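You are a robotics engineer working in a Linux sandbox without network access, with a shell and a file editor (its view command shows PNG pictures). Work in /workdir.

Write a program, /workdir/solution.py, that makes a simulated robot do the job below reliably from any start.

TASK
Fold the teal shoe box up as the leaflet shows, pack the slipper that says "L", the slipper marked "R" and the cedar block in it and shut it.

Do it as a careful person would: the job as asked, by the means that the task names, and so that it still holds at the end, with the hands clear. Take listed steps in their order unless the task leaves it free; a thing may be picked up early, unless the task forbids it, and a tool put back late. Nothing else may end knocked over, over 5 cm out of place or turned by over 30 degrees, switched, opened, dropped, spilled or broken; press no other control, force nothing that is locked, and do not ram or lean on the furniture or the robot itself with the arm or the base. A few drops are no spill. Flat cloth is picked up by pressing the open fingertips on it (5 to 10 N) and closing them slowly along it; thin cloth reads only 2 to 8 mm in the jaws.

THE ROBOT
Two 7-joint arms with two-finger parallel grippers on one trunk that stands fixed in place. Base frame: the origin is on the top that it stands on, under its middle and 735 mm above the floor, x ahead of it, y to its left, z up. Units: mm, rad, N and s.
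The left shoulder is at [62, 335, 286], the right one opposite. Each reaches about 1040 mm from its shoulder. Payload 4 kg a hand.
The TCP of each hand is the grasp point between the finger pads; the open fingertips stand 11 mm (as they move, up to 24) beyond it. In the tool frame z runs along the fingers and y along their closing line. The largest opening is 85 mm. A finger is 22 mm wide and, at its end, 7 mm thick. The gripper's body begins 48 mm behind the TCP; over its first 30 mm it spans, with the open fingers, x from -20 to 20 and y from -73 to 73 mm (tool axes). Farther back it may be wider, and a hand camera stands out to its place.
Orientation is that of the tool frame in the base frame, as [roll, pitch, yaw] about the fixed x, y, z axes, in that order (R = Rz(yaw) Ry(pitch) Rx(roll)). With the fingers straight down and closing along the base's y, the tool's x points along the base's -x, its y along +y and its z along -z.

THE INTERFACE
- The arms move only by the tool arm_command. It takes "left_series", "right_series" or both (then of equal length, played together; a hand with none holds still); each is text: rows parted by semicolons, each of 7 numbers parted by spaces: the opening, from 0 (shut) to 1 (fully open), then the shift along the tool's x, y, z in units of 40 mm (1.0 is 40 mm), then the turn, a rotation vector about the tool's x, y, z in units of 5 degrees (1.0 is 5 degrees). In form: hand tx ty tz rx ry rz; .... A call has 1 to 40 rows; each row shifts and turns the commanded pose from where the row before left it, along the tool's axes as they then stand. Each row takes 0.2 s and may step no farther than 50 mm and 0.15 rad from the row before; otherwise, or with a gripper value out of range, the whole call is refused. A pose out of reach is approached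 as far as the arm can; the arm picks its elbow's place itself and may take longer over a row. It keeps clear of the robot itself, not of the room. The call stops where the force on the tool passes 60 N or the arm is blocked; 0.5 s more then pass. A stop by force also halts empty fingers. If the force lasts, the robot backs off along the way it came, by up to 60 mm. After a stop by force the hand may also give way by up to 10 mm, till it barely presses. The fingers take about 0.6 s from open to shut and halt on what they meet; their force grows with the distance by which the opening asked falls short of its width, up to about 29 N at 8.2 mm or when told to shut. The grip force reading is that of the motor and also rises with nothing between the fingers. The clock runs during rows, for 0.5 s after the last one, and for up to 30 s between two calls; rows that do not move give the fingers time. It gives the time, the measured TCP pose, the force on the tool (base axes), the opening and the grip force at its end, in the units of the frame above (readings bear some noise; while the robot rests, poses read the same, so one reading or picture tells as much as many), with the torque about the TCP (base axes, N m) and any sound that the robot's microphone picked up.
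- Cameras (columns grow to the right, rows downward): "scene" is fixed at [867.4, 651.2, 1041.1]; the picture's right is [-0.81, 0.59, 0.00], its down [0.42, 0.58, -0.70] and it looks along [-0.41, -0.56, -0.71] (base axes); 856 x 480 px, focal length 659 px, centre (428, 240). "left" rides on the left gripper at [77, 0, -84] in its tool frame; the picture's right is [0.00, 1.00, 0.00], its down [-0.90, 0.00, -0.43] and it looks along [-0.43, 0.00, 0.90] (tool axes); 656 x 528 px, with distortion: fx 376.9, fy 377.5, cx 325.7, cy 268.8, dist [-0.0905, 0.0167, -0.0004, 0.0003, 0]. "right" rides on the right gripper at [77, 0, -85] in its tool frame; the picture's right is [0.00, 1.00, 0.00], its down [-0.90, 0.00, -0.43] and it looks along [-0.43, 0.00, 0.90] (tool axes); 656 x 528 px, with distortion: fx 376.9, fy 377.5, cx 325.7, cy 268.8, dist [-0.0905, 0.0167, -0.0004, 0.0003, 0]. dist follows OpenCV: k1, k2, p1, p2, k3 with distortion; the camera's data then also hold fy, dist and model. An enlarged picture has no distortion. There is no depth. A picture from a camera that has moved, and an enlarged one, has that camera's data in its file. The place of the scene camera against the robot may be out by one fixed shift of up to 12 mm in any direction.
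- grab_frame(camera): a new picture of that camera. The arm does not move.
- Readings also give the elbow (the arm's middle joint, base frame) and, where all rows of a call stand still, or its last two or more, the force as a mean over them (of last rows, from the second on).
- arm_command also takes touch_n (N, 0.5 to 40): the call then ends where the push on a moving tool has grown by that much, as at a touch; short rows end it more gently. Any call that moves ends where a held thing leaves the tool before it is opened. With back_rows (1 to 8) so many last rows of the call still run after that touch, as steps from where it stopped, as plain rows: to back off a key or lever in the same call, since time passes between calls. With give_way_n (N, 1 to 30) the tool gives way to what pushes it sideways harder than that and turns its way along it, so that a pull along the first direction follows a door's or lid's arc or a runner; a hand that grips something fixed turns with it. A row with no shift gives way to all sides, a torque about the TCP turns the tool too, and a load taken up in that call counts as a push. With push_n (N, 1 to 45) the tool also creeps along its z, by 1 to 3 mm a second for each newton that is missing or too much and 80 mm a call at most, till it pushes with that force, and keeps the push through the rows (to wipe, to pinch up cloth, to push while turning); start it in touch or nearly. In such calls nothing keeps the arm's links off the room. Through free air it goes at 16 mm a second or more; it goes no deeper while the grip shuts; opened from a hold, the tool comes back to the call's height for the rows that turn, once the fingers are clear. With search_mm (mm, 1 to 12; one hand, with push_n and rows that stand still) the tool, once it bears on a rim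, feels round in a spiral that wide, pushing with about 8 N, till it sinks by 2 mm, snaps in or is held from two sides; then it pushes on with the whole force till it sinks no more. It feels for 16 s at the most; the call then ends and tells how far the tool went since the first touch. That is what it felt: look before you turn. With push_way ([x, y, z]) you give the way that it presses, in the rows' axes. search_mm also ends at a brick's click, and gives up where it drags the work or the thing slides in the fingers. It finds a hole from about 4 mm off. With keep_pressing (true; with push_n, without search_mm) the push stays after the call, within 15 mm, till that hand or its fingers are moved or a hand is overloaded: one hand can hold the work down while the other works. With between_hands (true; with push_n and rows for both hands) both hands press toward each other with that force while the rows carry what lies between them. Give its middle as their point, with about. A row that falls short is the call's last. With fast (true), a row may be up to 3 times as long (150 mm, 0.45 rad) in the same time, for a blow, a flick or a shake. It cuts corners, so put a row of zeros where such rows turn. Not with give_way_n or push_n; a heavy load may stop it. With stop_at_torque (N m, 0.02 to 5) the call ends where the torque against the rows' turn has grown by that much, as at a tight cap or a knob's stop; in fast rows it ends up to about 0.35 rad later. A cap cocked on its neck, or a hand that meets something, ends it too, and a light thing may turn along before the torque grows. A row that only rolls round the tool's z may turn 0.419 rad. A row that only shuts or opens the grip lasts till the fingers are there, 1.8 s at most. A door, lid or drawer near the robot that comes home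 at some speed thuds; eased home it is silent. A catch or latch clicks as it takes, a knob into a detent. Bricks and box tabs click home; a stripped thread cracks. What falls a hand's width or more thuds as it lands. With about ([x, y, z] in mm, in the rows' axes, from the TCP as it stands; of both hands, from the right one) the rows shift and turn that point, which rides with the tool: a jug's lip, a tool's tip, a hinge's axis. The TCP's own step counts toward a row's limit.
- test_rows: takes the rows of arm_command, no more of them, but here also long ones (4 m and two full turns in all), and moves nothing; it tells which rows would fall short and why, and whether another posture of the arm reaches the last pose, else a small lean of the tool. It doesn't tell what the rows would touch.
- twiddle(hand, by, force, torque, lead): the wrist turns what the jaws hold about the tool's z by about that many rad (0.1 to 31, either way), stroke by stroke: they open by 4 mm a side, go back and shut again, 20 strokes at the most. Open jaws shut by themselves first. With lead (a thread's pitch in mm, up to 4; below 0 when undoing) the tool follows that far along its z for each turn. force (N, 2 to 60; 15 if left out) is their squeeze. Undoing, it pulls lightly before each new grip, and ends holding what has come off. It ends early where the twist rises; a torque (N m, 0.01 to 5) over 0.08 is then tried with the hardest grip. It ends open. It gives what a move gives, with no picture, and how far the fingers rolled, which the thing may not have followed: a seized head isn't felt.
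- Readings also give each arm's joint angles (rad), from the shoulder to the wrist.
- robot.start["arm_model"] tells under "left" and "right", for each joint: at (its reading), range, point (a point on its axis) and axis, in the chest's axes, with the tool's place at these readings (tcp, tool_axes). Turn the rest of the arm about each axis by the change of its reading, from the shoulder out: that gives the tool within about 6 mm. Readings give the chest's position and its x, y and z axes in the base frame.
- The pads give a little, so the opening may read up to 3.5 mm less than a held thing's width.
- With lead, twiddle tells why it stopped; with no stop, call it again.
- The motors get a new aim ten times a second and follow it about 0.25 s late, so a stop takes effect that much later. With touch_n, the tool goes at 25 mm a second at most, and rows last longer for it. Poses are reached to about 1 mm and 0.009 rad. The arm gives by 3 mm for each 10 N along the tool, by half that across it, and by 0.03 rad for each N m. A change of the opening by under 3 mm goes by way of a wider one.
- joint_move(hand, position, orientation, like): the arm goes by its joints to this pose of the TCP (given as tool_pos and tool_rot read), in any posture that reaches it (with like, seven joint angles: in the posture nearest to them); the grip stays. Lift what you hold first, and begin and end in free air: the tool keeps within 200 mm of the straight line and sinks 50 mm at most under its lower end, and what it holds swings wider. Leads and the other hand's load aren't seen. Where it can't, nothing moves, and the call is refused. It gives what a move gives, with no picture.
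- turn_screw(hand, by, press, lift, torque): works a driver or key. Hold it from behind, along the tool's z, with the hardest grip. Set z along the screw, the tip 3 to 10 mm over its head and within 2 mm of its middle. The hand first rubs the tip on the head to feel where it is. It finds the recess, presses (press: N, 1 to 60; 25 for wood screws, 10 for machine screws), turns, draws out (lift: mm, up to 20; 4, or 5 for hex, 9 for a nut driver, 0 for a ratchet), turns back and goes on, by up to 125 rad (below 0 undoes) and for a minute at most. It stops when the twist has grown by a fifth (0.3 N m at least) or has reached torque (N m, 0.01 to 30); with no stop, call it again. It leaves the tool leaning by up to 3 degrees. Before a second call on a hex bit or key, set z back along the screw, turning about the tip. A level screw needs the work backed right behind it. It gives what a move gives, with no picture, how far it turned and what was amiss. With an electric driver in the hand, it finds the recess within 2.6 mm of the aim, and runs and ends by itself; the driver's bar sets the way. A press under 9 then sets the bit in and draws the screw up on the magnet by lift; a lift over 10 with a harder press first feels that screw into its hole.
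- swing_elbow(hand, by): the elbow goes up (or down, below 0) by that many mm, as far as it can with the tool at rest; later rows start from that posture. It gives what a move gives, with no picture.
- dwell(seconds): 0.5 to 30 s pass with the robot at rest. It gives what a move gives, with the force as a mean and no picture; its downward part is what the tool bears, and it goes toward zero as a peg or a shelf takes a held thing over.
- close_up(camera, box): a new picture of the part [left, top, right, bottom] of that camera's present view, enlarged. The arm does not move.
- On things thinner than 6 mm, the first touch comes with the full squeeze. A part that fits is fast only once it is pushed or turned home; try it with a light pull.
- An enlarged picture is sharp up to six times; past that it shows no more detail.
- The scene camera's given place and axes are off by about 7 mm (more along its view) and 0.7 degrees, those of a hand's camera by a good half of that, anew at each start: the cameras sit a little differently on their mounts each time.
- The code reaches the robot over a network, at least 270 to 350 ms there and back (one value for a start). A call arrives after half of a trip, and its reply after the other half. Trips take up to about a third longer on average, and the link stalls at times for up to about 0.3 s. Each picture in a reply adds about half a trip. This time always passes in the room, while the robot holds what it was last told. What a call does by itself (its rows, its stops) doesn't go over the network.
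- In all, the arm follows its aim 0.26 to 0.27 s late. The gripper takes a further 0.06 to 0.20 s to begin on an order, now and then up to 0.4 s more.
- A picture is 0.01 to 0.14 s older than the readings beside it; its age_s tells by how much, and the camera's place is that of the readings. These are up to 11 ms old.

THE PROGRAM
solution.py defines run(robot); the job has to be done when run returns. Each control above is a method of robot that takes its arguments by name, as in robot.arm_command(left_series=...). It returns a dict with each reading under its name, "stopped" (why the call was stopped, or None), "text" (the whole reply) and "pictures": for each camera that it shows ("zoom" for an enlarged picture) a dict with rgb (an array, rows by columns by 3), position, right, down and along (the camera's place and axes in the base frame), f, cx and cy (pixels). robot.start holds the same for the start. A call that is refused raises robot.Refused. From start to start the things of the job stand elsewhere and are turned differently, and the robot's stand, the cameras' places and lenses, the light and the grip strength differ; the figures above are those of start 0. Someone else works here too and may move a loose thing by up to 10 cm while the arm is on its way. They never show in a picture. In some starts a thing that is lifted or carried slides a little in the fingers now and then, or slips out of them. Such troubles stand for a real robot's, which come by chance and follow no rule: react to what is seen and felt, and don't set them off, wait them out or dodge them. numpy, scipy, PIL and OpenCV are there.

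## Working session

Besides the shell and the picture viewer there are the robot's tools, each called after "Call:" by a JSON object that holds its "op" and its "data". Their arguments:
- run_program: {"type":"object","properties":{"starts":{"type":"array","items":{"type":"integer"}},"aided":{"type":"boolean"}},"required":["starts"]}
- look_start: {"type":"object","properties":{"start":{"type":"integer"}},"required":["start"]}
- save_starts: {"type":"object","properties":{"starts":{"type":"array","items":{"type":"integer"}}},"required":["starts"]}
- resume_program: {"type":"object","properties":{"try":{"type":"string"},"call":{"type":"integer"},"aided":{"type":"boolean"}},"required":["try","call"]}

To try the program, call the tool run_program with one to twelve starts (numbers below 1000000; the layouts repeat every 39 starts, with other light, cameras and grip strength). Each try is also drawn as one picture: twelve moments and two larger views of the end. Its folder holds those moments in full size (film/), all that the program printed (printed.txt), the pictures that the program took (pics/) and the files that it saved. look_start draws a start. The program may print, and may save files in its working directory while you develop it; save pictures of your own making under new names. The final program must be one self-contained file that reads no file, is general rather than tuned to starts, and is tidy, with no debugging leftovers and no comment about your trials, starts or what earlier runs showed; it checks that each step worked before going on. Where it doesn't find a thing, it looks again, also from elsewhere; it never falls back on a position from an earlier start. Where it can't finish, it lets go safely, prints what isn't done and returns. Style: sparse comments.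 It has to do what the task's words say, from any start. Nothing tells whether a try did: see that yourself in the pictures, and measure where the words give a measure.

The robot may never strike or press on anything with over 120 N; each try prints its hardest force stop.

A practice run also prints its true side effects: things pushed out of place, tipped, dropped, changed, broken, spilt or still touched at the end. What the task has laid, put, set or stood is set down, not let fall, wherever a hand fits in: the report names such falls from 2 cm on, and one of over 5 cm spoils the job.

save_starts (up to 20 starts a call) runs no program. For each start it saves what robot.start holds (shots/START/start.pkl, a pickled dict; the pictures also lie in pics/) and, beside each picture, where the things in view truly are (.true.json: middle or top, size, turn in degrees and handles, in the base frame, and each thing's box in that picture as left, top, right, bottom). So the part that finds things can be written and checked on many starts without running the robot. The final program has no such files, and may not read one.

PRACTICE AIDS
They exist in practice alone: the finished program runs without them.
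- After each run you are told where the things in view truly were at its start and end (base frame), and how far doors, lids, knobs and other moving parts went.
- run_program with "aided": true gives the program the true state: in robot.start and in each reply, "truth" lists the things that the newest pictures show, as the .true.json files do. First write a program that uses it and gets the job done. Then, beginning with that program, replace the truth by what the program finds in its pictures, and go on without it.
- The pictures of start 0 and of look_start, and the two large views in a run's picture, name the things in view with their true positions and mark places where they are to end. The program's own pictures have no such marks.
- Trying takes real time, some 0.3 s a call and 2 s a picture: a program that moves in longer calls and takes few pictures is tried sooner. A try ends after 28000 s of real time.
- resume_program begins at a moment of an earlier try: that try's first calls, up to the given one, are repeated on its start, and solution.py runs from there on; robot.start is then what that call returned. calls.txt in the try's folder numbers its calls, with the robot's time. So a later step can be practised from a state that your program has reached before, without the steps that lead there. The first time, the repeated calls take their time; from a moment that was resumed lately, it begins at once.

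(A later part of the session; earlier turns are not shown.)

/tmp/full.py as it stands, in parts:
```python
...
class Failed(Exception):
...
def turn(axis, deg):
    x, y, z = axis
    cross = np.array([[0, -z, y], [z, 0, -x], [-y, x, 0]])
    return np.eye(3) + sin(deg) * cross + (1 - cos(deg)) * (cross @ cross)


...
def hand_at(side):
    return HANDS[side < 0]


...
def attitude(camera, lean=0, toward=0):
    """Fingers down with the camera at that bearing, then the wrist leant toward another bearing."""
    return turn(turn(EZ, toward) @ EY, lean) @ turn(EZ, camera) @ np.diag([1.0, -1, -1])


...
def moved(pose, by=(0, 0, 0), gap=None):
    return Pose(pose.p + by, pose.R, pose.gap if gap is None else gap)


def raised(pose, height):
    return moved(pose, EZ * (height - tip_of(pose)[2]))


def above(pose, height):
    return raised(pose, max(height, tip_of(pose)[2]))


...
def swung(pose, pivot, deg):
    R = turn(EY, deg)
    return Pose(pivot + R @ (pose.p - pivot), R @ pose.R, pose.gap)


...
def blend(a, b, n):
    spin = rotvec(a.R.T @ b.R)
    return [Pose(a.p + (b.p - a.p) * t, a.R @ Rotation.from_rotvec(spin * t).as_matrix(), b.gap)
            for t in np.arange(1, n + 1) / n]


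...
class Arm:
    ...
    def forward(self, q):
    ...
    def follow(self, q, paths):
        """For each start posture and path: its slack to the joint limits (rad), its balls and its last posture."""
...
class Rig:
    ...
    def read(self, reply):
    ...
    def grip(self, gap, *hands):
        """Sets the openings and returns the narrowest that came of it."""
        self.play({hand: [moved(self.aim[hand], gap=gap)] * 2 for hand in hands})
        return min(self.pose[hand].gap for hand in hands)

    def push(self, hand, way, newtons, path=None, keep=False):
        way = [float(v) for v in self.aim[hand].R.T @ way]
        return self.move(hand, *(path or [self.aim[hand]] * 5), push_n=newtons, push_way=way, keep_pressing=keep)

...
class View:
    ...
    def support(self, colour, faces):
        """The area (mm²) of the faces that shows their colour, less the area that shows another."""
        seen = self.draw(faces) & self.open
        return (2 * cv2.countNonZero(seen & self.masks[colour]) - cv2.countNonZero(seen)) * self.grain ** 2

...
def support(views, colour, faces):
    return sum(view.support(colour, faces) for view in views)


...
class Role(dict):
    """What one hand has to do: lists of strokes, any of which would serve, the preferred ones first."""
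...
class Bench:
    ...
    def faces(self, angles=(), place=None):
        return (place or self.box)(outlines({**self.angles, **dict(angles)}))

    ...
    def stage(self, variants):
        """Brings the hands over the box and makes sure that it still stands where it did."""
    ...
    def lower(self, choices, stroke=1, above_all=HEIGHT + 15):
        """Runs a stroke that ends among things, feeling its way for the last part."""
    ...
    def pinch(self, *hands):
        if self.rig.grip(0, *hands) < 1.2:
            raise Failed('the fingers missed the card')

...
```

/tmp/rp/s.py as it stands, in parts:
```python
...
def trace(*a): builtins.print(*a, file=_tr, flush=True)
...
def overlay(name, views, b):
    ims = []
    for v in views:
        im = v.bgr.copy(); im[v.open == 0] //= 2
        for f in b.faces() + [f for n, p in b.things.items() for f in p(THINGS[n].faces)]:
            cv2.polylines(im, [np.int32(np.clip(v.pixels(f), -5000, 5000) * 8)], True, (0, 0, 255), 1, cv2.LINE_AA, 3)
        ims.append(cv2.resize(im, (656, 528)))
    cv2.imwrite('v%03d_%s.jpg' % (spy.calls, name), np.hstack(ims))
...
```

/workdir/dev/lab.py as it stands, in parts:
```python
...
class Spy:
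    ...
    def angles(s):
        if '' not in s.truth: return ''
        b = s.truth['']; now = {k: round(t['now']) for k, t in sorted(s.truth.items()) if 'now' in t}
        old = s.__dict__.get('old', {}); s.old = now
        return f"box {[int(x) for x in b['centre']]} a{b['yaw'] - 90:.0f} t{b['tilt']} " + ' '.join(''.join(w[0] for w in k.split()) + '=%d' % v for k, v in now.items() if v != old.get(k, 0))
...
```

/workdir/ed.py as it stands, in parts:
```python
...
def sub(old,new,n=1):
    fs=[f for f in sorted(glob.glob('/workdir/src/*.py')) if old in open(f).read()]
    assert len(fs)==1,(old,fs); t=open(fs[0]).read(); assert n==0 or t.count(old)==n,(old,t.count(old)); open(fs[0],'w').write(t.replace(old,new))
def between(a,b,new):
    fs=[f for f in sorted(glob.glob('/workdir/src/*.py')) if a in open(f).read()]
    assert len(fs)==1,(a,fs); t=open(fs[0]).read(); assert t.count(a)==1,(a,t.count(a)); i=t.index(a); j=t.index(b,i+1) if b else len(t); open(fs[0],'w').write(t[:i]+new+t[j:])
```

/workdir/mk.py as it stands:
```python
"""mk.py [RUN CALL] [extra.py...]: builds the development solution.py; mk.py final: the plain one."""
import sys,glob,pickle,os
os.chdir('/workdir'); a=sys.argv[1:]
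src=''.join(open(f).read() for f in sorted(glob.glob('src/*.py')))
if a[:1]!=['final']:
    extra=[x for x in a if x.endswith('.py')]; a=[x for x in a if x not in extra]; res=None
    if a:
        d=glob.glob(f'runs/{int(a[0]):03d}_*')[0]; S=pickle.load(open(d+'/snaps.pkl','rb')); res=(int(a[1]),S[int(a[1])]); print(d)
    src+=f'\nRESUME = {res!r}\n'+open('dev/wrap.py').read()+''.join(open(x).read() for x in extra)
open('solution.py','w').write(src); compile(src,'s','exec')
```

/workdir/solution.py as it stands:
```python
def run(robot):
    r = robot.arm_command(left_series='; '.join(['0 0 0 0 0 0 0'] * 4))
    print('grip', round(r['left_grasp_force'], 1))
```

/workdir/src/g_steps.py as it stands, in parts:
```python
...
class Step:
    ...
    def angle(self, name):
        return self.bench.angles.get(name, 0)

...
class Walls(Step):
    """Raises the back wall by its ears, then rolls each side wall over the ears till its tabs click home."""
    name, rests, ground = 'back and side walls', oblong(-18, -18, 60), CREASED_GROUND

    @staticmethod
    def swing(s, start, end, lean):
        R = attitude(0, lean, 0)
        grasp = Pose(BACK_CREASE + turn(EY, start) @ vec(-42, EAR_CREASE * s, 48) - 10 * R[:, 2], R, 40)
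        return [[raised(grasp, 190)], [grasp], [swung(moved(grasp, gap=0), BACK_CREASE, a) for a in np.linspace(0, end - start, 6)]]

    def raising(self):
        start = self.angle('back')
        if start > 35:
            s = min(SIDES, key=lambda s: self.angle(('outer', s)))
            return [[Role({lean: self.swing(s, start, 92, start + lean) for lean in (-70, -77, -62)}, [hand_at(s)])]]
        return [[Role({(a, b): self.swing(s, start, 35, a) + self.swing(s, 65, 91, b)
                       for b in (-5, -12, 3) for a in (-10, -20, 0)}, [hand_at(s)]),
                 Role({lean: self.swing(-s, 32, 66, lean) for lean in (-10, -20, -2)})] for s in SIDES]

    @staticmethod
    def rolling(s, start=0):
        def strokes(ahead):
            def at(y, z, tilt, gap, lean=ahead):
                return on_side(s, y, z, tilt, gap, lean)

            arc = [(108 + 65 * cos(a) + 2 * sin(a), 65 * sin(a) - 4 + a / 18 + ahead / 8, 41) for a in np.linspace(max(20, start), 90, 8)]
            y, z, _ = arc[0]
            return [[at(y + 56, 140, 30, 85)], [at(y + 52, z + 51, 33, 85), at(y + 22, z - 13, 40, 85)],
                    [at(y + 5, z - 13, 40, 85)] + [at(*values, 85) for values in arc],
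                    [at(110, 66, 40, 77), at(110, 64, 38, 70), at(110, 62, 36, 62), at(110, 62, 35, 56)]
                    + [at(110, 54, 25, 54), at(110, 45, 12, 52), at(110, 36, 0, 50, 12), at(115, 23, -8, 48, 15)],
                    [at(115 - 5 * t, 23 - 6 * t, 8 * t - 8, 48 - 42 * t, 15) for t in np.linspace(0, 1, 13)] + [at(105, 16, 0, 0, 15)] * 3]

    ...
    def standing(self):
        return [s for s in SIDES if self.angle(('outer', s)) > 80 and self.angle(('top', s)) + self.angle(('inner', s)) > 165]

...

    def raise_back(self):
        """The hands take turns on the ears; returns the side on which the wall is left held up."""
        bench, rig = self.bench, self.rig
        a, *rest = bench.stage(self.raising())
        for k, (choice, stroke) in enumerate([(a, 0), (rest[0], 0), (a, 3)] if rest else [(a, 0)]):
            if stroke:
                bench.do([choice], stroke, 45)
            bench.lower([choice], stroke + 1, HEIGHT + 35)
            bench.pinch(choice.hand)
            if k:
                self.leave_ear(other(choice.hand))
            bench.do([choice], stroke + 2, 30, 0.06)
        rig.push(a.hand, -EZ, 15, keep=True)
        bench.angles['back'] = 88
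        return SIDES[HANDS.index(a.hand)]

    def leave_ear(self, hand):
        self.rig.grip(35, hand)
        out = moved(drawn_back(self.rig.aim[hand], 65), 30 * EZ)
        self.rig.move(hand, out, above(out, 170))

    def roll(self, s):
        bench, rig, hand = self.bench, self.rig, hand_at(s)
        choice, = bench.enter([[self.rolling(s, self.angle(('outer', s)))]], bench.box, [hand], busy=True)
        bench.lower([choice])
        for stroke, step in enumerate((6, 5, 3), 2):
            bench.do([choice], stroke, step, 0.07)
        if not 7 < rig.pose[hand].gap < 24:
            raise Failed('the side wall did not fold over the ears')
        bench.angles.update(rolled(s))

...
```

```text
truly, at the end (base frame, mm): teal shoe box middle [365.0, -222.0, 2.0], turned 110.0 degrees; slipper middle [254.0, 200.0, 25.0], turned 54.0 degrees; teal shoe box inside top [361.0, -223.0, 3.0], turned 110.0 degrees; slipper middle [329.0, 144.0, 25.0], turned 51.0 degrees; cedar block middle [373.0, 280.0, 17.0], turned -33.0 degrees; white work board middle [319.0, 208.0, 4.0], turned -37.0 degrees; teal shoe box front wall middle [468.0, -184.0, 2.0], turned to 0.0 degrees (shut 90.0, open 0.0); teal shoe box left front ear middle [515.0, -314.0, 2.0], turned to -0.0 degrees (shut 90.0, open 0.0); teal shoe box left outer wall middle [415.0, -358.0, 2.0], turned to 0.0 degrees (shut 90.0, open 0.0); teal shoe box left wall top middle [428.0, -395.0, 2.0], turned to 0.0 degrees (shut 90.0, open 0.0); teal shoe box right inner wall middle [287.0, -11.0, 2.0], turned to 0.0 degrees (shut 90.0, open 0.0); teal shoe box right front ear middle [419.0, -54.0, 2.0], turned to -0.0 degrees (shut 90.0, open 0.0); teal shoe box left inner wall middle [442.0, -432.0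, 2.0], turned to 0.0 degrees (shut 90.0, open 0.0); teal shoe box right wall top middle [301.0, -48.0, 2.0], turned to 0.0 degrees (shut 90.0, open 0.0); teal shoe box back wall middle [261.0, -260.0, 2.0], turned to -0.0 degrees (shut 90.0, open 0.0); teal shoe box right outer wall middle [314.0, -85.0, 2.0], turned to 0.0 degrees (shut 90.0, open 0.0)
truly, parts that move: teal shoe box front wall turns from 90 (shut) to 0 (open) degrees: 0 at the start, 0 to 0 on the way, 0 at the end; teal shoe box left front ear turns from 90 (shut) to 0 (open) degrees: -0 at the start, -0 to -0 on the way, -0 at the end; teal shoe box left outer wall turns from 90 (shut) to 0 (open) degrees: 0 at the start, 0 to 0 on the way, 0 at the end; teal shoe box left wall top turns from 90 (shut) to 0 (open) degrees: 0 at the start, 0 to 0 on the way, 0 at the end; teal shoe box right inner wall turns from 90 (shut) to 0 (open) degrees: 0 at the start, 0 to 0 on the way, 0 at the end; teal shoe box right front ear turns from 90 (shut) to 0 (open) degrees: -0 at the start, -0 to -0 on the way, -0 at the end; teal shoe box left inner wall turns from 90 (shut) to 0 (open) degrees: 0 at the start, 0 to 0 on the way, 0 at the end; teal shoe box right wall top turns from 90 (shut) to 0 (open) degrees: 0 at the start, 0 to 0 on the way, 0 at the end
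grip 15.9

start 56: the program ran to its end; ended at 3 s after 1 calls; force stops 0; side effects: none; picture: runs/050_start56/film.png
truly, at the start (base frame, mm): teal shoe box middle [198.0, 70.0, 2.0], turned 101.0 degrees; slipper middle [126.0, 545.0, 25.0], turned 67.0 degrees; teal shoe box inside top [194.0, 69.0, 3.0], turned 101.0 degrees; slipper middle [211.0, 507.0, 25.0], turned 64.0 degrees; cedar block middle [223.0, 649.0, 17.0], turned -20.0 degrees; teal shoe box front wall middle [306.0, 91.0, 2.0], turned to 0.0 degrees (shut 90.0, open 0.0); teal shoe box left front ear middle [332.0, -45.0, 2.0], turned to -0.0 degrees (shut 90.0, open 0.0); teal shoe box left outer wall middle [226.0, -72.0, 2.0], turned to 0.0 degrees (shut 90.0, open 0.0); teal shoe box right front ear middle [278.0, 227.0, 2.0], turned to -0.0 degrees (shut 90.0, open 0.0); white work board middle [187.0, 567.0, 4.0], turned -24.0 degrees; teal shoe box left wall top middle [234.0, -111.0, 2.0], turned to 0.0 degrees (shut 90.0, open 0.0); teal shoe box left inner wall middle [241.0, -150.0, 2.0], turned to 0.0 degrees (shut 90.0, open 0.0); teal shoe box right outer wall middle [170.0, 212.0, 2.0], turned to 0.0 degrees (shut 90.0, open 0.0); teal shoe box back wall middle [89.0, 48.0, 2.0], turned to -0.0 degrees (shut 90.0, open 0.0); teal shoe box right wall top middle [162.0, 251.0, 2.0], turned to 0.0 degrees (shut 90.0, open 0.0); teal shoe box left back ear middle [118.0, -87.0, 2.0], turned to 0.0 degrees (shut 90.0, open 0.0)
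truly, at the end (base frame, mm): teal shoe box middle [198.0, 70.0, 2.0], turned 101.0 degrees; slipper middle [126.0, 545.0, 25.0], turned 67.0 degrees; teal shoe box inside top [194.0, 69.0, 3.0], turned 101.0 degrees; slipper middle [211.0, 507.0, 25.0], turned 64.0 degrees; cedar block middle [223.0, 649.0, 17.0], turned -20.0 degrees; teal shoe box front wall middle [306.0, 91.0, 2.0], turned to 0.0 degrees (shut 90.0, open 0.0); teal shoe box left front ear middle [332.0, -45.0, 2.0], turned to -0.0 degrees (shut 90.0, open 0.0); teal shoe box left outer wall middle [226.0, -72.0, 2.0], turned to 0.0 degrees (shut 90.0, open 0.0); teal shoe box right front ear middle [278.0, 227.0, 2.0], turned to -0.0 degrees (shut 90.0, open 0.0); white work board middle [187.0, 567.0, 4.0], turned -24.0 degrees; teal shoe box left wall top middle [234.0, -111.0, 2.0], turned to 0.0 degrees (shut 90.0, open 0.0); teal shoe box left inner wall middle [241.0, -150.0, 2.0], turned to 0.0 degrees (shut 90.0, open 0.0); teal shoe box right outer wall middle [170.0, 212.0, 2.0], turned to 0.0 degrees (shut 90.0, open 0.0); teal shoe box back wall middle [89.0, 48.0, 2.0], turned to -0.0 degrees (shut 90.0, open 0.0); teal shoe box right wall top middle [162.0, 251.0, 2.0], turned to 0.0 degrees (shut 90.0, open 0.0); teal shoe box left back ear middle [118.0, -87.0, 2.0], turned to 0.0 degrees (shut 90.0, open 0.0)
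truly, parts that move: teal shoe box front wall turns from 90 (shut) to 0 (open) degrees: 0 at the start, 0 to 0 on the way, 0 at the end; teal shoe box left front ear turns from 90 (shut) to 0 (open) degrees: -0 at the start, -0 to -0 on the way, -0 at the end; teal shoe box left outer wall turns from 90 (shut) to 0 (open) degrees: 0 at the start, 0 to 0 on the way, 0 at the end; teal shoe box right front ear turns from 90 (shut) to 0 (open) degrees: -0 at the start, -0 to -0 on the way, -0 at the end; teal shoe box left wall top turns from 90 (shut) to 0 (open) degrees: 0 at the start, 0 to 0 on the way, 0 at the end; teal shoe box left inner wall turns from 90 (shut) to 0 (open) degrees: 0 at the start, 0 to 0 on the way, 0 at the end; teal shoe box right outer wall turns from 90 (shut) to 0 (open) degrees: 0 at the start, 0 to 0 on the way, 0 at the end; teal shoe box back wall turns from 90 (shut) to 0 (open) degrees: -0 at the start, -0 to -0 on the way, -0 at the end
grip 15.8

start 57: the program ran to its end; ended at 2 s after 1 calls; force stops 0; side effects: none; picture: runs/050_start57/film.png
truly, at the start (base frame, mm): teal shoe box middle [227.0, -268.0, 2.0], turned 101.0 degrees; slipper middle [346.0, 289.0, 25.0], turned -107.0 degrees; teal shoe box inside top [223.0, -269.0, 3.0], turned 101.0 degrees; slipper middle [257.0, 318.0, 25.0], turned -110.0 degrees; cedar block middle [260.0, 176.0, 17.0], turned 166.0 degrees; teal shoe box front wall middle [336.0, -247.0, 2.0], turned to 0.0 degrees (shut 90.0, open 0.0); teal shoe box left front ear middle [361.0, -383.0, 2.0], turned to -0.0 degrees (shut 90.0, open 0.0); teal shoe box right front ear middle [308.0, -111.0, 2.0], turned to -0.0 degrees (shut 90.0, open 0.0); white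 work board middle [288.0, 261.0, 4.0], turned 162.0 degrees; teal shoe box left outer wall middle [255.0, -410.0, 2.0], turned to 0.0 degrees (shut 90.0, open 0.0); teal shoe box left wall top middle [263.0, -450.0, 2.0], turned to 0.0 degrees (shut 90.0, open 0.0); teal shoe box left inner wall middle [271.0, -488.0, 2.0], turned to 0.0 degrees (shut 90.0, open 0.0); teal shoe box right outer wall middle [199.0, -126.0, 2.0], turned to 0.0 degrees (shut 90.0, open 0.0); teal shoe box right wall top middle [192.0, -87.0, 2.0], turned to 0.0 degrees (shut 90.0, open 0.0); teal shoe box right inner wall middle [184.0, -48.0, 2.0], turned to 0.0 degrees (shut 90.0, open 0.0); teal shoe box back wall middle [119.0, -290.0, 2.0], turned to -0.0 degrees (shut 90.0, open 0.0)
truly, at the end (base frame, mm): teal shoe box middle [227.0, -268.0, 2.0], turned 101.0 degrees; slipper middle [346.0, 289.0, 25.0], turned -107.0 degrees; teal shoe box inside top [223.0, -269.0, 3.0], turned 101.0 degrees; slipper middle [257.0, 318.0, 25.0], turned -110.0 degrees; cedar block middle [260.0, 176.0, 17.0], turned 166.0 degrees; teal shoe box front wall middle [336.0, -247.0, 2.0], turned to 0.0 degrees (shut 90.0, open 0.0); teal shoe box left front ear middle [361.0, -383.0, 2.0], turned to -0.0 degrees (shut 90.0, open 0.0); teal shoe box right front ear middle [308.0, -111.0, 2.0], turned to -0.0 degrees (shut 90.0, open 0.0); white work board middle [288.0, 261.0, 4.0], turned 162.0 degrees; teal shoe box left outer wall middle [255.0, -410.0, 2.0], turned to 0.0 degrees (shut 90.0, open 0.0); teal shoe box left wall top middle [263.0, -450.0, 2.0], turned to 0.0 degrees (shut 90.0, open 0.0); teal shoe box left inner wall middle [271.0, -488.0, 2.0], turned to 0.0 degrees (shut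 90.0, open 0.0); teal shoe box right outer wall middle [199.0, -126.0, 2.0], turned to 0.0 degrees (shut 90.0, open 0.0); teal shoe box right wall top middle [192.0, -87.0, 2.0], turned to 0.0 degrees (shut 90.0, open 0.0); teal shoe box right inner wall middle [184.0, -48.0, 2.0], turned to 0.0 degrees (shut 90.0, open 0.0); teal shoe box back wall middle [119.0, -290.0, 2.0], turned to -0.0 degrees (shut 90.0, open 0.0)
truly, parts that move: teal shoe box front wall turns from 90 (shut) to 0 (open) degrees: 0 at the start, 0 to 0 on the way, 0 at the end; teal shoe box left front ear turns from 90 (shut) to 0 (open) degrees: -0 at the start, -0 to -0 on the way, -0 at the end; teal shoe box right front ear turns from 90 (shut) to 0 (open) degrees: -0 at the start, -0 to -0 on the way, -0 at the end; teal shoe box left outer wall turns from 90 (shut) to 0 (open) degrees: 0 at the start, 0 to 0 on the way, 0 at the end; teal shoe box left wall top turns from 90 (shut) to 0 (open) degrees: 0 at the start, 0 to 0 on the way, 0 at the end; teal shoe box left inner wall turns from 90 (shut) to 0 (open) degrees: 0 at the start, 0 to 0 on the way, 0 at the end; teal shoe box right outer wall turns from 90 (shut) to 0 (open) degrees: 0 at the start, 0 to 0 on the way, 0 at the end; teal shoe box right wall top turns from 90 (shut) to 0 (open) degrees: 0 at the start, 0 to 0 on the way, 0 at the end
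grip 22.0

start 58: the program ran to its end; ended at 2 s after 1 calls; force stops 0; side effects: none; picture: runs/050_start58/film.png
truly, at the start (base frame, mm): teal shoe box middle [294.0, -143.0, 2.0], turned 85.0 degrees; slipper middle [245.0, 256.0, 25.0], turned 109.0 degrees; teal shoe box inside top [290.0, -142.0, 3.0], turned 85.0 degrees; slipper middle [335.0, 284.0, 25.0], turned 106.0 degrees; cedar block middle [249.0, 399.0, 17.0], turned 22.0 degrees; teal shoe box right front ear middle [415.0, -14.0, 2.0], turned to -0.0 degrees (shut 90.0, open 0.0); teal shoe box front wall middle [404.0, -152.0, 2.0], turned to 0.0 degrees (shut 90.0, open 0.0); white work board middle [276.0, 313.0, 4.0], turned 18.0 degrees; teal shoe box left front ear middle [391.0, -290.0, 2.0], turned to -0.0 degrees (shut 90.0, open 0.0); teal shoe box right outer wall middle [306.0, 2.0, 2.0], turned to 0.0 degrees (shut 90.0, open 0.0); teal shoe box right wall top middle [310.0, 41.0, 2.0], turned to 0.0 degrees (shut 90.0, open 0.0); teal shoe box right inner wall middle [313.0, 81.0, 2.0], turned to 0.0 degrees (shut 90.0, open 0.0); teal shoe box left outer wall middle [282.0, -287.0, 2.0], turned to 0.0 degrees (shut 90.0, open 0.0); teal shoe box left wall top middle [279.0, -327.0, 2.0], turned to 0.0 degrees (shut 90.0, open 0.0)
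truly, at the end (base frame, mm): teal shoe box middle [294.0, -143.0, 2.0], turned 85.0 degrees; slipper middle [245.0, 256.0, 25.0], turned 109.0 degrees; teal shoe box inside top [290.0, -142.0, 3.0], turned 85.0 degrees; slipper middle [335.0, 284.0, 25.0], turned 106.0 degrees; cedar block middle [249.0, 399.0, 17.0], turned 22.0 degrees; teal shoe box right front ear middle [415.0, -14.0, 2.0], turned to -0.0 degrees (shut 90.0, open 0.0); teal shoe box front wall middle [404.0, -152.0, 2.0], turned to 0.0 degrees (shut 90.0, open 0.0); white work board middle [276.0, 313.0, 4.0], turned 18.0 degrees; teal shoe box left front ear middle [391.0, -290.0, 2.0], turned to -0.0 degrees (shut 90.0, open 0.0); teal shoe box right outer wall middle [306.0, 2.0, 2.0], turned to 0.0 degrees (shut 90.0, open 0.0); teal shoe box right wall top middle [310.0, 41.0, 2.0], turned to 0.0 degrees (shut 90.0, open 0.0); teal shoe box right inner wall middle [313.0, 81.0, 2.0], turned to 0.0 degrees (shut 90.0, open 0.0); teal shoe box left outer wall middle [282.0, -287.0, 2.0], turned to 0.0 degrees (shut 90.0, open 0.0); teal shoe box left wall top middle [279.0, -327.0, 2.0], turned to 0.0 degrees (shut 90.0, open 0.0)
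truly, parts that move: teal shoe box right front ear turns from 90 (shut) to 0 (open) degrees: -0 at the start, -0 to -0 on the way, -0 at the end; teal shoe box front wall turns from 90 (shut) to 0 (open) degrees: 0 at the start, 0 to 0 on the way, 0 at the end; teal shoe box left front ear turns from 90 (shut) to 0 (open) degrees: -0 at the start, -0 to -0 on the way, -0 at the end; teal shoe box right outer wall turns from 90 (shut) to 0 (open) degrees: 0 at the start, 0 to 0 on the way, 0 at the end; teal shoe box right wall top turns from 90 (shut) to 0 (open) degrees: 0 at the start, 0 to 0 on the way, 0 at the end; teal shoe box right inner wall turns from 90 (shut) to 0 (open) degrees: 0 at the start, 0 to 0 on the way, 0 at the end; teal shoe box left outer wall turns from 90 (shut) to 0 (open) degrees: 0 at the start, 0 to 0 on the way, 0 at the end; teal shoe box left wall top turns from 90 (shut) to 0 (open) degrees: 0 at the start, 0 to 0 on the way, 0 at the end
grip 29.9
```

```bash
cd /workdir && cp -r src old/src3 && cat > /tmp/e.py <<'E'
exec(open('/workdir/ed.py').read())
between('''    @staticmethod
    def swing(s, start, end, lean):''','''    @staticmethod
    def rolling(s, start=0):''','''    @staticmethod
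    def lifting(s, stops):
        """Each swing goes a little too far and comes back, so that one grip alone can hold the wall."""
        def strokes(lean):
            found = []
            for start, end in zip(stops, stops[1:]):
                R = attitude(0, lean + start - end, 0)
                grasp = Pose(BACK_CREASE + turn(EY, start) @ vec(-42, EAR_CREASE * s, 48) - 10 * R[:, 2], R, 0)
                found += [[moved(grasp, gap=24 if found else 40)],
                          [swung(grasp, BACK_CREASE, a - start) for a in (*np.linspace(start, min(end + 5, stops[-1]), 6), end)]]
            return [[raised(found[0][0], 190)]] + found

        return Role({lean: strokes(lean) for lean in (20, 13, 27)}, [hand_at(s)])

    def raising(self):
        start, sides = self.angle('back'), sorted(SIDES, key=lambda s: self.angle(('outer', s)))
        if start > 35:
            return [[self.lifting(sides[0], (start, 91))]]
        return [[self.lifting(s, np.linspace(start, 91, 4)) for s in sides]]

''')
between('''    def raise_back(self):''','''    def leave_ear(self, hand):''','''    def raise_back(self):
        """Between swings the hands take turns to grip anew; returns the side on which the wall is left held up."""
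        bench, rig = self.bench, self.rig
        holder, *helpers = choices = bench.stage(self.raising())
        bench.lower(choices, above_all=HEIGHT + 35)
        bench.pinch(*(choice.hand for choice in choices))
        bench.do(choices, 2, 30, 0.06)
        for stroke in range(3, len(holder.strokes), 2):
            for choice in choices:
                rig.grip(24, choice.hand)
                bench.do([choice], stroke)
                bench.pinch(choice.hand)
            bench.do(choices, stroke + 1, 30, 0.06)
        for helper in helpers:
            self.leave_ear(helper.hand)
        rig.push(holder.hand, -EZ, 15, keep=True)
        bench.angles['back'] = 88
        return SIDES[HANDS.index(holder.hand)]

    def back_is_up(self, hand):
        """Ears that turn in the fingers leave the wall low and draw the box forward."""
        bench = self.bench
        view = bench.eyes.view(hand, bench.box.c)
        worth = [view.support('teal', [face + 0.85 * lag * bench.box.R[:, 0] for face in bench.faces({'back': 88 - lag})])
                 for lag in (0, 25, 50, 85)]
        trace('   up', np.round(worth)); overlay('up', [view], bench)
        return worth[0] > max(worth) - 500

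''')
sub('''[hand], busy=True)
        bench.lower([choice])
        for stroke, step in enumerate((6, 5, 3), 2):''','''[hand], busy=True)
        if not self.standing() and not self.back_is_up(hand):
            raise Failed('the back wall has not come up')
        bench.lower([choice])
        for stroke, step in enumerate((6, 5, 3), 2):''')
E
python3 /tmp/e.py; cat ed.py F.sh; sh F.sh 2 16 17 3
```

```text
import glob
def sub(old,new,n=1):
    fs=[f for f in sorted(glob.glob('/workdir/src/*.py')) if old in open(f).read()]
    assert len(fs)==1,(old,fs); t=open(fs[0]).read(); assert n==0 or t.count(old)==n,(old,t.count(old)); open(fs[0],'w').write(t.replace(old,new))
def between(a,b,new):
    fs=[f for f in sorted(glob.glob('/workdir/src/*.py')) if a in open(f).read()]
    assert len(fs)==1,(a,fs); t=open(fs[0]).read(); assert t.count(a)==1,(a,t.count(a)); i=t.index(a); j=t.index(b,i+1) if b else len(t); open(fs[0],'w').write(t[:i]+new+t[j:])
cd /workdir; python3 fake.py "$@" | sed 's/err0.[0-9] //; s/ p[0-9]* j/ j/; s/ | c[0-9]*//; s/ [0-9]*s cpu/ cpu/; s/ [a-zA-Z]\{2\}0\.[23][0-9]//g; s/ [a-zA-Z]\{2\}0\.1[5-9]//g; s/ edge433//; s/ {[0-9] w[^}]*}//' | cut -c1-330
2 (270,136,-6) ->(345,30,0) ->(385,-15,20) Traceback (most recent call last):
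  File "/tmp/full.py", line 1389, in act
    self.roll(s)
    ~~~~~~~~~^^^
  File "/tmp/full.py", line 1436, in roll
    if not self.standing() and not self.back_is_up(hand):
                                   ~~~~~~~~~~~~~~~^^^^^^
  File "/tmp/full.py", line 1425, in back_is_up
    trace('   up', np.round(worth)); overlay('up', [view], bench)
    ^^^^^
NameError: name 'trace' is not defined. Did you mean: 'Place'? Or did you forget to import 'trace'?
 j1 cpu17 y-415
16 (365,-222,20) ->(355,-255,0) bw-9.00 [back and side walls: it is out of reach @g,act,raise_back,stage,enter,g,enter] bw-9.00 [back and side walls: it is out of reach @g,act,raise_back,stage,enter,g,enter] bw-9.00 [back and side walls: it is out of reach @g,act,raise_back,stage,enter,g,enter] bw-9.00 [back and side walls: it i
17 (198,70,11) edge342 ->(295,105,-5) bw-9.00 [back and side walls: it is out of reach @g,act,raise_back,stage,enter,g,enter] bw-9.00 [back and side walls: it is out of reach @g,act,raise_back,stage,enter,g,enter] bw-9.00 [back and side walls: it is out of reach @g,act,raise_back,stage,enter,g,enter] bw-9.00 [back and side walls
3 (355,-311,-1) ->(405,-135,10) bw0.04 Traceback (most recent call last):
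  File "/tmp/full.py", line 1389, in act
    self.roll(s)
    ~~~~~~~~~^^^
  File "/tmp/full.py", line 1436, in roll
    if not self.standing() and not self.back_is_up(hand):
                                   ~~~~~~~~~~~~~~~^^^^^^
  File "/tmp/full.py", line 1425, in back_is_up
    trace('   up', np.round(worth)); overlay('up', [view], bench)
    ^^^^^
NameError: name 'trace' is not defined. Did you mean: 'Place'? Or did you forget to import 'trace'?
 j0 cpu10 y-692
```

```bash
cd /workdir && cat > /tmp/e.py <<'E'
exec(open('/workdir/ed.py').read())
sub('''        def strokes(lean):
            found = []
            for start, end in zip(stops, stops[1:]):
                R = attitude(0, lean + start - end, 0)''','''        def strokes(camera, lean):
            found = []
            for start, end in zip(stops, stops[1:]):
                R = attitude(camera, min(lean, 64 - end / 3) + start - end, 0)''')
sub('''        return Role({lean: strokes(lean) for lean in (20, 13, 27)}, [hand_at(s)])''','''        return Role({way: strokes(*way) for way in ((0, 20), (0, 13), (0, 28), (180, 36), (180, 44), (180, 52))}, [hand_at(s)])''')
E
python3 /tmp/e.py; grep -n "in_place\|def grab\|contents" fake.py | head
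```

```text
61:    def grab_frame(s,camera):
97:Bench.contents=lambda b,c:F.inside
```

```bash
cd /workdir && sed -n 85,125p fake.py; sed -i 's/^Bench.contents=lambda b,c:F.inside/&\nWalls.back_is_up=lambda s,h:True/' fake.py; (sh F.sh 2 16 17 3 0 1 4 5 6 7 8 9 10 11 12 13 14 15 18 > /tmp/a.txt & sh F.sh 19 20 21 22 23 24 25 26 27 28 29 30 31 32 33 34 35 37 38 > /tmp/b.txt; wait; cat /tmp/a.txt /tmp/b.txt)
```

```text
    if isinstance(s,Pack): F.src=s.bench.things[s.name]
def post(s):
    F.angles.update(RESULT[type(s)](s)); F.width=None; F.tag='after '+s.name
    if isinstance(s,Pack): F.things.remove(min(F.things,key=lambda t:np.linalg.norm(t[1].c-F.src.c))); F.inside+=5000
for c in RESULT: wrap_(c,'act',post,pre)
def shifted(b,hand,gap=0,height=0):
    if F.tag=='shift': F.box=b.box; F.notes.append('->(%d,%d,%d)'%(*b.box.c[:2],b.box.angle)); F.width=None
wrap_(Bench,'release',shifted); wrap_(Bench,'shift',None,lambda b,p:F.__dict__.update(tag='shift',width=3))
wrap_(Planner,'enter',lambda *a,**k:setattr(F,'transit',False),lambda *a,**k:setattr(F,'transit',True))
wrap_(Bench,'feel_edge',lambda b:F.notes.append('edge%d'%b.edge))
wrap_(Bench,'survey',lambda b:F.notes.append('err%.1f'%b.box.apart(F.box)))
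_print=print
Bench.contents=lambda b,c:F.inside
def short(A): return ' '.join((k if isinstance(k,str) else ''.join(w[0] for w in k[0].split())+'+-'[k[1]<0])+'=%d'%v for k,v in A.items())
def checked(b,*a):
    bad={k:v for k,v in b.angles.items() if abs(v-F.angles.get(k,0))>8 and k[0] not in('top','inner')}
    if bad or b.box.apart(F.box)>4: F.notes.append('{%.0f %s}'%(b.box.apart(F.box),short(bad)))
wrap_(Bench,'inspect',checked)
def print(*a): F.notes.append('['+' '.join(map(str,a))[:60]+' @'+','.join(f.name for f in traceback.extract_tb(sys.exc_info()[2])[1:])+']') if 'is folded' not in a[0] else 0
def one(n):
    global F
    F=Fake(n); t=time.process_time(); b=F.box
    try: run(F)
    except Exception: F.notes.append(traceback.format_exc(limit=-3))
    return f'{n} ({b.c[0]:.0f},{b.c[1]:.0f},{b.angle:.0f}) '+' '.join(F.notes)+f' | c{F.calls} p{F.pics} j{F.jumps} {F.t:.0f}s cpu{time.process_time()-t:.0f} y{F.low:.0f}'
if __name__=='__main__':
    with multiprocessing.Pool(2) as p:
        for l in p.imap(one,list(map(int,sys.argv[1:]))): _print(l,flush=True)
2 (270,136,-6) ->(345,30,0) ->(345,90,-9) ->(335,-75,4) sl0.13 j5 cpu28 y-438
16 (365,-222,20) ->(355,-255,0) ->(385,-165,-5) ->(345,-105,0) ->(335,-120,5) j1 cpu32 y-636
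17 (198,70,11) edge342 ->(295,105,-5) ->(345,90,-9) ->(285,0,-14) ->(285,30,20) sl-0.06 j4 cpu31 y-415
3 (355,-311,-1) ->(355,-120,5) sR0.13 ->(335,-150,5) sl0.14 j3 cpu17 y-692
0 (363,-275,8) ->(385,-180,-15) ->(345,-105,0) ->(335,-150,4) sl0.14 j0 cpu23 y-652
1 (216,119,32) ->(345,30,0) ->(345,90,-9) ->(335,-74,5) sl0.14 j4 cpu26 y-437
4 (256,116,19) ->(345,30,0) ->(345,90,-10) ->(335,-75,5) sl0.14 j2 cpu26 y-437
5 (336,134,29) ->(345,30,0) ->(345,90,-9) ->(335,-74,4) j2 cpu29 y-421
6 (340,126,1) ->(345,30,0) ->(345,90,-10) ->(335,-74,5) j2 cpu29 y-421
7 (371,-261,7) ->(375,-210,-20) ->(325,-120,4) sl0.13 j0 cpu18 y-639
8 (299,-83,-9) ->(355,-90,9) ->(345,0,0) sl0.14 j2 cpu28 y-504
9 (295,-249,29) ->(345,-195,4) ->(355,-120,4) ->(335,-30,0) j3 cpu25 y-575
10 (273,-207,-19) ->(345,-225,5) ->(375,-150,0) ->(335,-135,4) j2 cpu26 y-605
11 (313,-247,-18) ->(365,-120,5) ->(315,0,4) j1 cpu20 y-543
12 (318,-258,9) ->(365,-90,10) ->(335,-135,4) j2 cpu19 y-635
13 (281,-198,51) ->(345,-225,0) ->(375,-150,0) ->(335,-150,4) sl0.14 j2 cpu26 y-606
14 (280,-57,13) ->(345,-45,-4) ->(355,-60,14) ->(345,0,0) sl0.14 j3 cpu31 y-490
15 (305,-294,-13) ->(345,-240,-10) ->(375,-195,-20) ->(335,-135,5) j0 cpu26 y-616
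18 (227,-268,11) edge407 ->(345,-195,-5) ->(355,-120,4) ->(335,-135,4) j0 cpu23 y-575
19 (294,-143,-5) ->(365,-150,0) ->(345,0,0) sl0.14 j2 cpu20 y-580
20 (246,-138,19) ->(385,-150,0) ->(345,-15,0) sl0.14 j1 cpu24 y-570
21 (267,-248,31) ->(385,-165,-5) ->(345,-90,0) ->(335,-135,5) j2 cpu23 y-584
22 (258,83,20) ->(345,30,0) ->(345,90,-9) ->(335,-75,5) j3 cpu28 y-416
23 (279,217,-3) ->(345,30,0) ->(345,90,-9) ->(335,-75,4) sl0.14 j4 cpu27 y-438
24 (286,60,-20) ->(345,30,0) ->(345,90,-9) ->(335,-75,4) sl0.14 j3 cpu21 y-437
25 (325,164,1) ->(345,90,-10) ->(325,0,-5) sl0.07 j2 cpu16 y-433
26 (326,125,-16) ->(345,90,-10) ->(335,-75,5) j3 cpu16 y-415
27 (326,-142,-6) iw0.13 ow0.14 ->(345,-90,9) ->(345,0,0) sl0.14 j2 cpu22 y-521
28 (294,-246,-15) ->(355,-210,-5) ->(375,-150,0) ->(335,-135,4) j1 cpu25 y-590
29 (319,-151,10) ->(375,-165,0) ->(315,0,5) j1 cpu21 y-585
30 (354,-176,28) ->(345,-210,0) ->(355,-120,5) LIM@slipper R/travel,jump:0 LIM@slipper R/travel:0 LIM@slipper R/lower:0 LIM@slipper R/grip:0 LIM@slipper R/:0 LIM@after slipper R/review,inspect,travel:0 LID@after slipper R/review,inspect,travel:-46 LIM@after slipper R/review,inspect,travel,jump:0 LID@after slipper R/review,inspec
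31 (377,-202,-14) ->(345,-270,-4) ->(395,-180,-10) ->(345,-150,5) ->(335,-135,4) j2 cpu50 y-605
32 (300,171,1) ->(345,30,0) ->(345,90,-10) ->(335,-74,5) sl0.14 j5 cpu30 y-437
33 (270,160,14) ->(345,30,0) ->(345,90,-10) LIM@after slipper L/review,inspect,travel:0 LIM@after slipper L/review,inspect,travel,jump:0 ->(335,-74,4) sl0.14 j4 cpu30 y-437
34 (331,-258,28) ->(355,-240,-5) ->(375,-195,-20) LIM@back and side walls/roll,travel:0 LIM@back and side walls/roll,travel,jump:0 ->(335,-135,4) j2 cpu25 y-620
35 (329,-294,-21) ->(355,-225,-10) ->(375,-150,0) ->(335,-150,4) sl0.14 j4 cpu26 y-601
37 (321,-252,24) ->(365,-120,4) ->(315,-30,5) j2 cpu21 y-547
38 (231,126,-20) edge387 ->(335,45,-4) ->(345,90,-10) ->(335,0,0) LIM@after slipper L/review,inspect,travel:0 LIM@after slipper L/review,inspect,travel,jump:0 ->(325,30,0) sl0.10 j4 cpu41 y-427
```

```bash
cd /workdir && sed -n 20,60p fake.py | cut -c1-260; python3 fake.py 30 | cut -c1-1500
```

```text
        if len(s.things)<3: s.things.append((BLOCK,Place(*(s.things[0][1].c[:2]+(5,150)),20,8)))
        s.board=[Place(*t['centre'][:2],t['yaw']) for t in T if 'board' in t['name']]
    def note(s,n,v=0):
        if v>-4 and v: return
        n+='/'+','.join(f.name for f in traceback.extract_stack() if f.filename=='/tmp/full.py' and f.name not in('run','carry_out','act','play','move','enter'))
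        for i,o in enumerate(s.notes):
            if o.startswith(n+':'): s.notes[i]=n+':%d'%min(v,int(o.split(':')[-1])); return
        s.notes.append(n+':%d'%v)
    def reply(s,stopped=None):
        r={'stopped':stopped,'text':'heard: click' if s.width==9.5 else ''}
        for h in HANDS:
            p,R,_,_=s.arm[h].forward(s.q[h][None]); g=s.cmd[h].gap
            if g>s.held.get(h,0): s.held.pop(h,None)
            r.update({h+'_tool_pos':p[0],h+'_tool_rot':Rotation.from_matrix(R[0]).as_euler('xyz'),h+'_width':max(g,s.held.get(h,0),s.width or 0),h+'_contact_force':s.box.R[:,0]*3,h+'_joint angles':s.q[h]})
        return r
    def check(s):
        B={h:s.arm[h].balls(s.q[h][None])[0] for h in HANDS}
        if clearance(*B.values())<0: s.note(f'ARMS@{s.tag}',clearance(*B.values()))
        for h in HANDS:
            s.low=min(s.low,(B[h][:,1]-B[h][:,3]).min()) if s.tag else 0
            if clearance(B[h],FIXTURES)<0: s.note(f'FIX@{s.tag}',clearance(B[h],FIXTURES))
            if (np.minimum(s.q[h]-s.arm[h].range[:,0],s.arm[h].range[:,1]-s.q[h])).min()<0: s.note(f'LIM@{s.tag}')
            if s.transit and s.angles.get('back',0)>60 and 'shut' not in s.tag:
                P=scatter(s.box(outlines(s.angles)))
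                if clearance(B[h],np.c_[P,P[:,0]*0])<0: s.note(f'LID@{s.tag}',clearance(B[h],np.c_[P,P[:,0]*0]))
    def arm_command(s,left_series=None,right_series=None,**o):
        rows={h:np.array([r.split() for r in t.split(';')],float) for h,t in zip(HANDS,(left_series,right_series)) if t}
        n=max(map(len,rows.values())); s.calls+=1; s.t+=1+.2*n; assert n<=40
        for i in range(n):
            for h,R in rows.items():
                r=R[i]; c=s.cmd[h]; assert np.linalg.norm(r[1:4])<=1.25 and np.linalg.norm(np.radians(5*r[4:]))<=.15
                c=s.cmd[h]=Pose(c.p+c.R@r[1:4]*40,c.R@Rotation.from_rotvec(np.radians(5*r[4:])).as_matrix(),r[0]*85)
                s.q[h]=s.arm[h].inverse(s.q[h][None],c.p[None],c.R[None],3)[0][0]
            if i%2: s.check()
        return s.reply('touch' if o.get('touch_n')==5 and c.p[0]-6<s.edge else None)
    def joint_move(s,hand,position,orientation,like):
        R=Rotation.from_euler('xyz',orientation).as_matrix(); q,e=s.arm[hand].inverse(np.array([like]),np.array([position]),R[None],15)
        if e[0]>.01: s.note('refused@'+s.tag); raise s.Refused
        q0=s.q[hand]; s.calls+=1; s.t+=2+np.abs(q[0]-q0).max(); s.jumps+=np.abs(q[0]-q0).max()>.1
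        for t in np.linspace(0,1,8): s.q[hand]=q0+t*(q[0]-q0); s.check()
        s.cmd[hand]=Pose(vec(*position),R,s.cmd[hand].gap); return s.reply()
30 (354,-176,28) err0.0 fw0.28 edge433 ->(345,-210,0) be0.27 fe0.26 fe0.26 iw0.30 ow0.29 ow0.29 ->(355,-120,5) bw0.22 {2 w+=10} sL0.29 sR0.29 LIM@slipper R/travel,jump:0 LIM@slipper R/travel:0 LIM@slipper R/lower:0 LIM@slipper R/grip:0 LIM@slipper R/:0 LIM@after slipper R/review,inspect,travel:0 LID@after slipper R/review,inspect,travel:-46 LIM@after slipper R/review,inspect,travel,jump:0 LID@after slipper R/review,inspect,travel,jump:-12 cb0.29 tf0.21 ->(335,-150,5) sl0.14 | c258 p71 j4 695s cpu26 y-594
```

```bash
cd /workdir && cat > /tmp/e.py <<'E'
exec(open('/workdir/ed.py').read())
between('''        for height in (330, 240):''','''        return max(ways, key=lambda way: way.room)''','''        for first, last in itertools.product((330, 240, 170), repeat=2):
            up, over = above(here, first), above(path[0], last)
            slack, _, ends = arm.follow(np.array([start, choice.posture]), [blend(here, up, 3), blend(path[0], over, 3)])
            balls = arm.balls(np.vstack([np.linspace(*ends, 14), choice.posture]))
            room = min(0, self.room(balls, around) - enough) - 8 - 40 * (slack < 0).sum()
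            ways.append(Way([up, over, path[0]], False, room, balls))
''')
E
python3 /tmp/e.py; sh F.sh 30 33 34 38; python3 mk.py
```

```text
30 (354,-176,28) ->(345,-210,0) ->(355,-120,5) ->(335,-150,4) sl0.14 j2 cpu27 y-591
33 (270,160,14) ->(345,30,0) ->(345,90,-10) ->(335,-74,4) sl0.14 j4 cpu30 y-435
34 (331,-258,28) ->(355,-240,-5) ->(375,-195,-20) ->(335,-135,4) j2 cpu24 y-620
38 (231,126,-20) edge387 ->(335,45,-4) ->(345,90,-10) ->(335,0,0) ->(325,30,0) sl0.10 j4 cpu42 y-427
```

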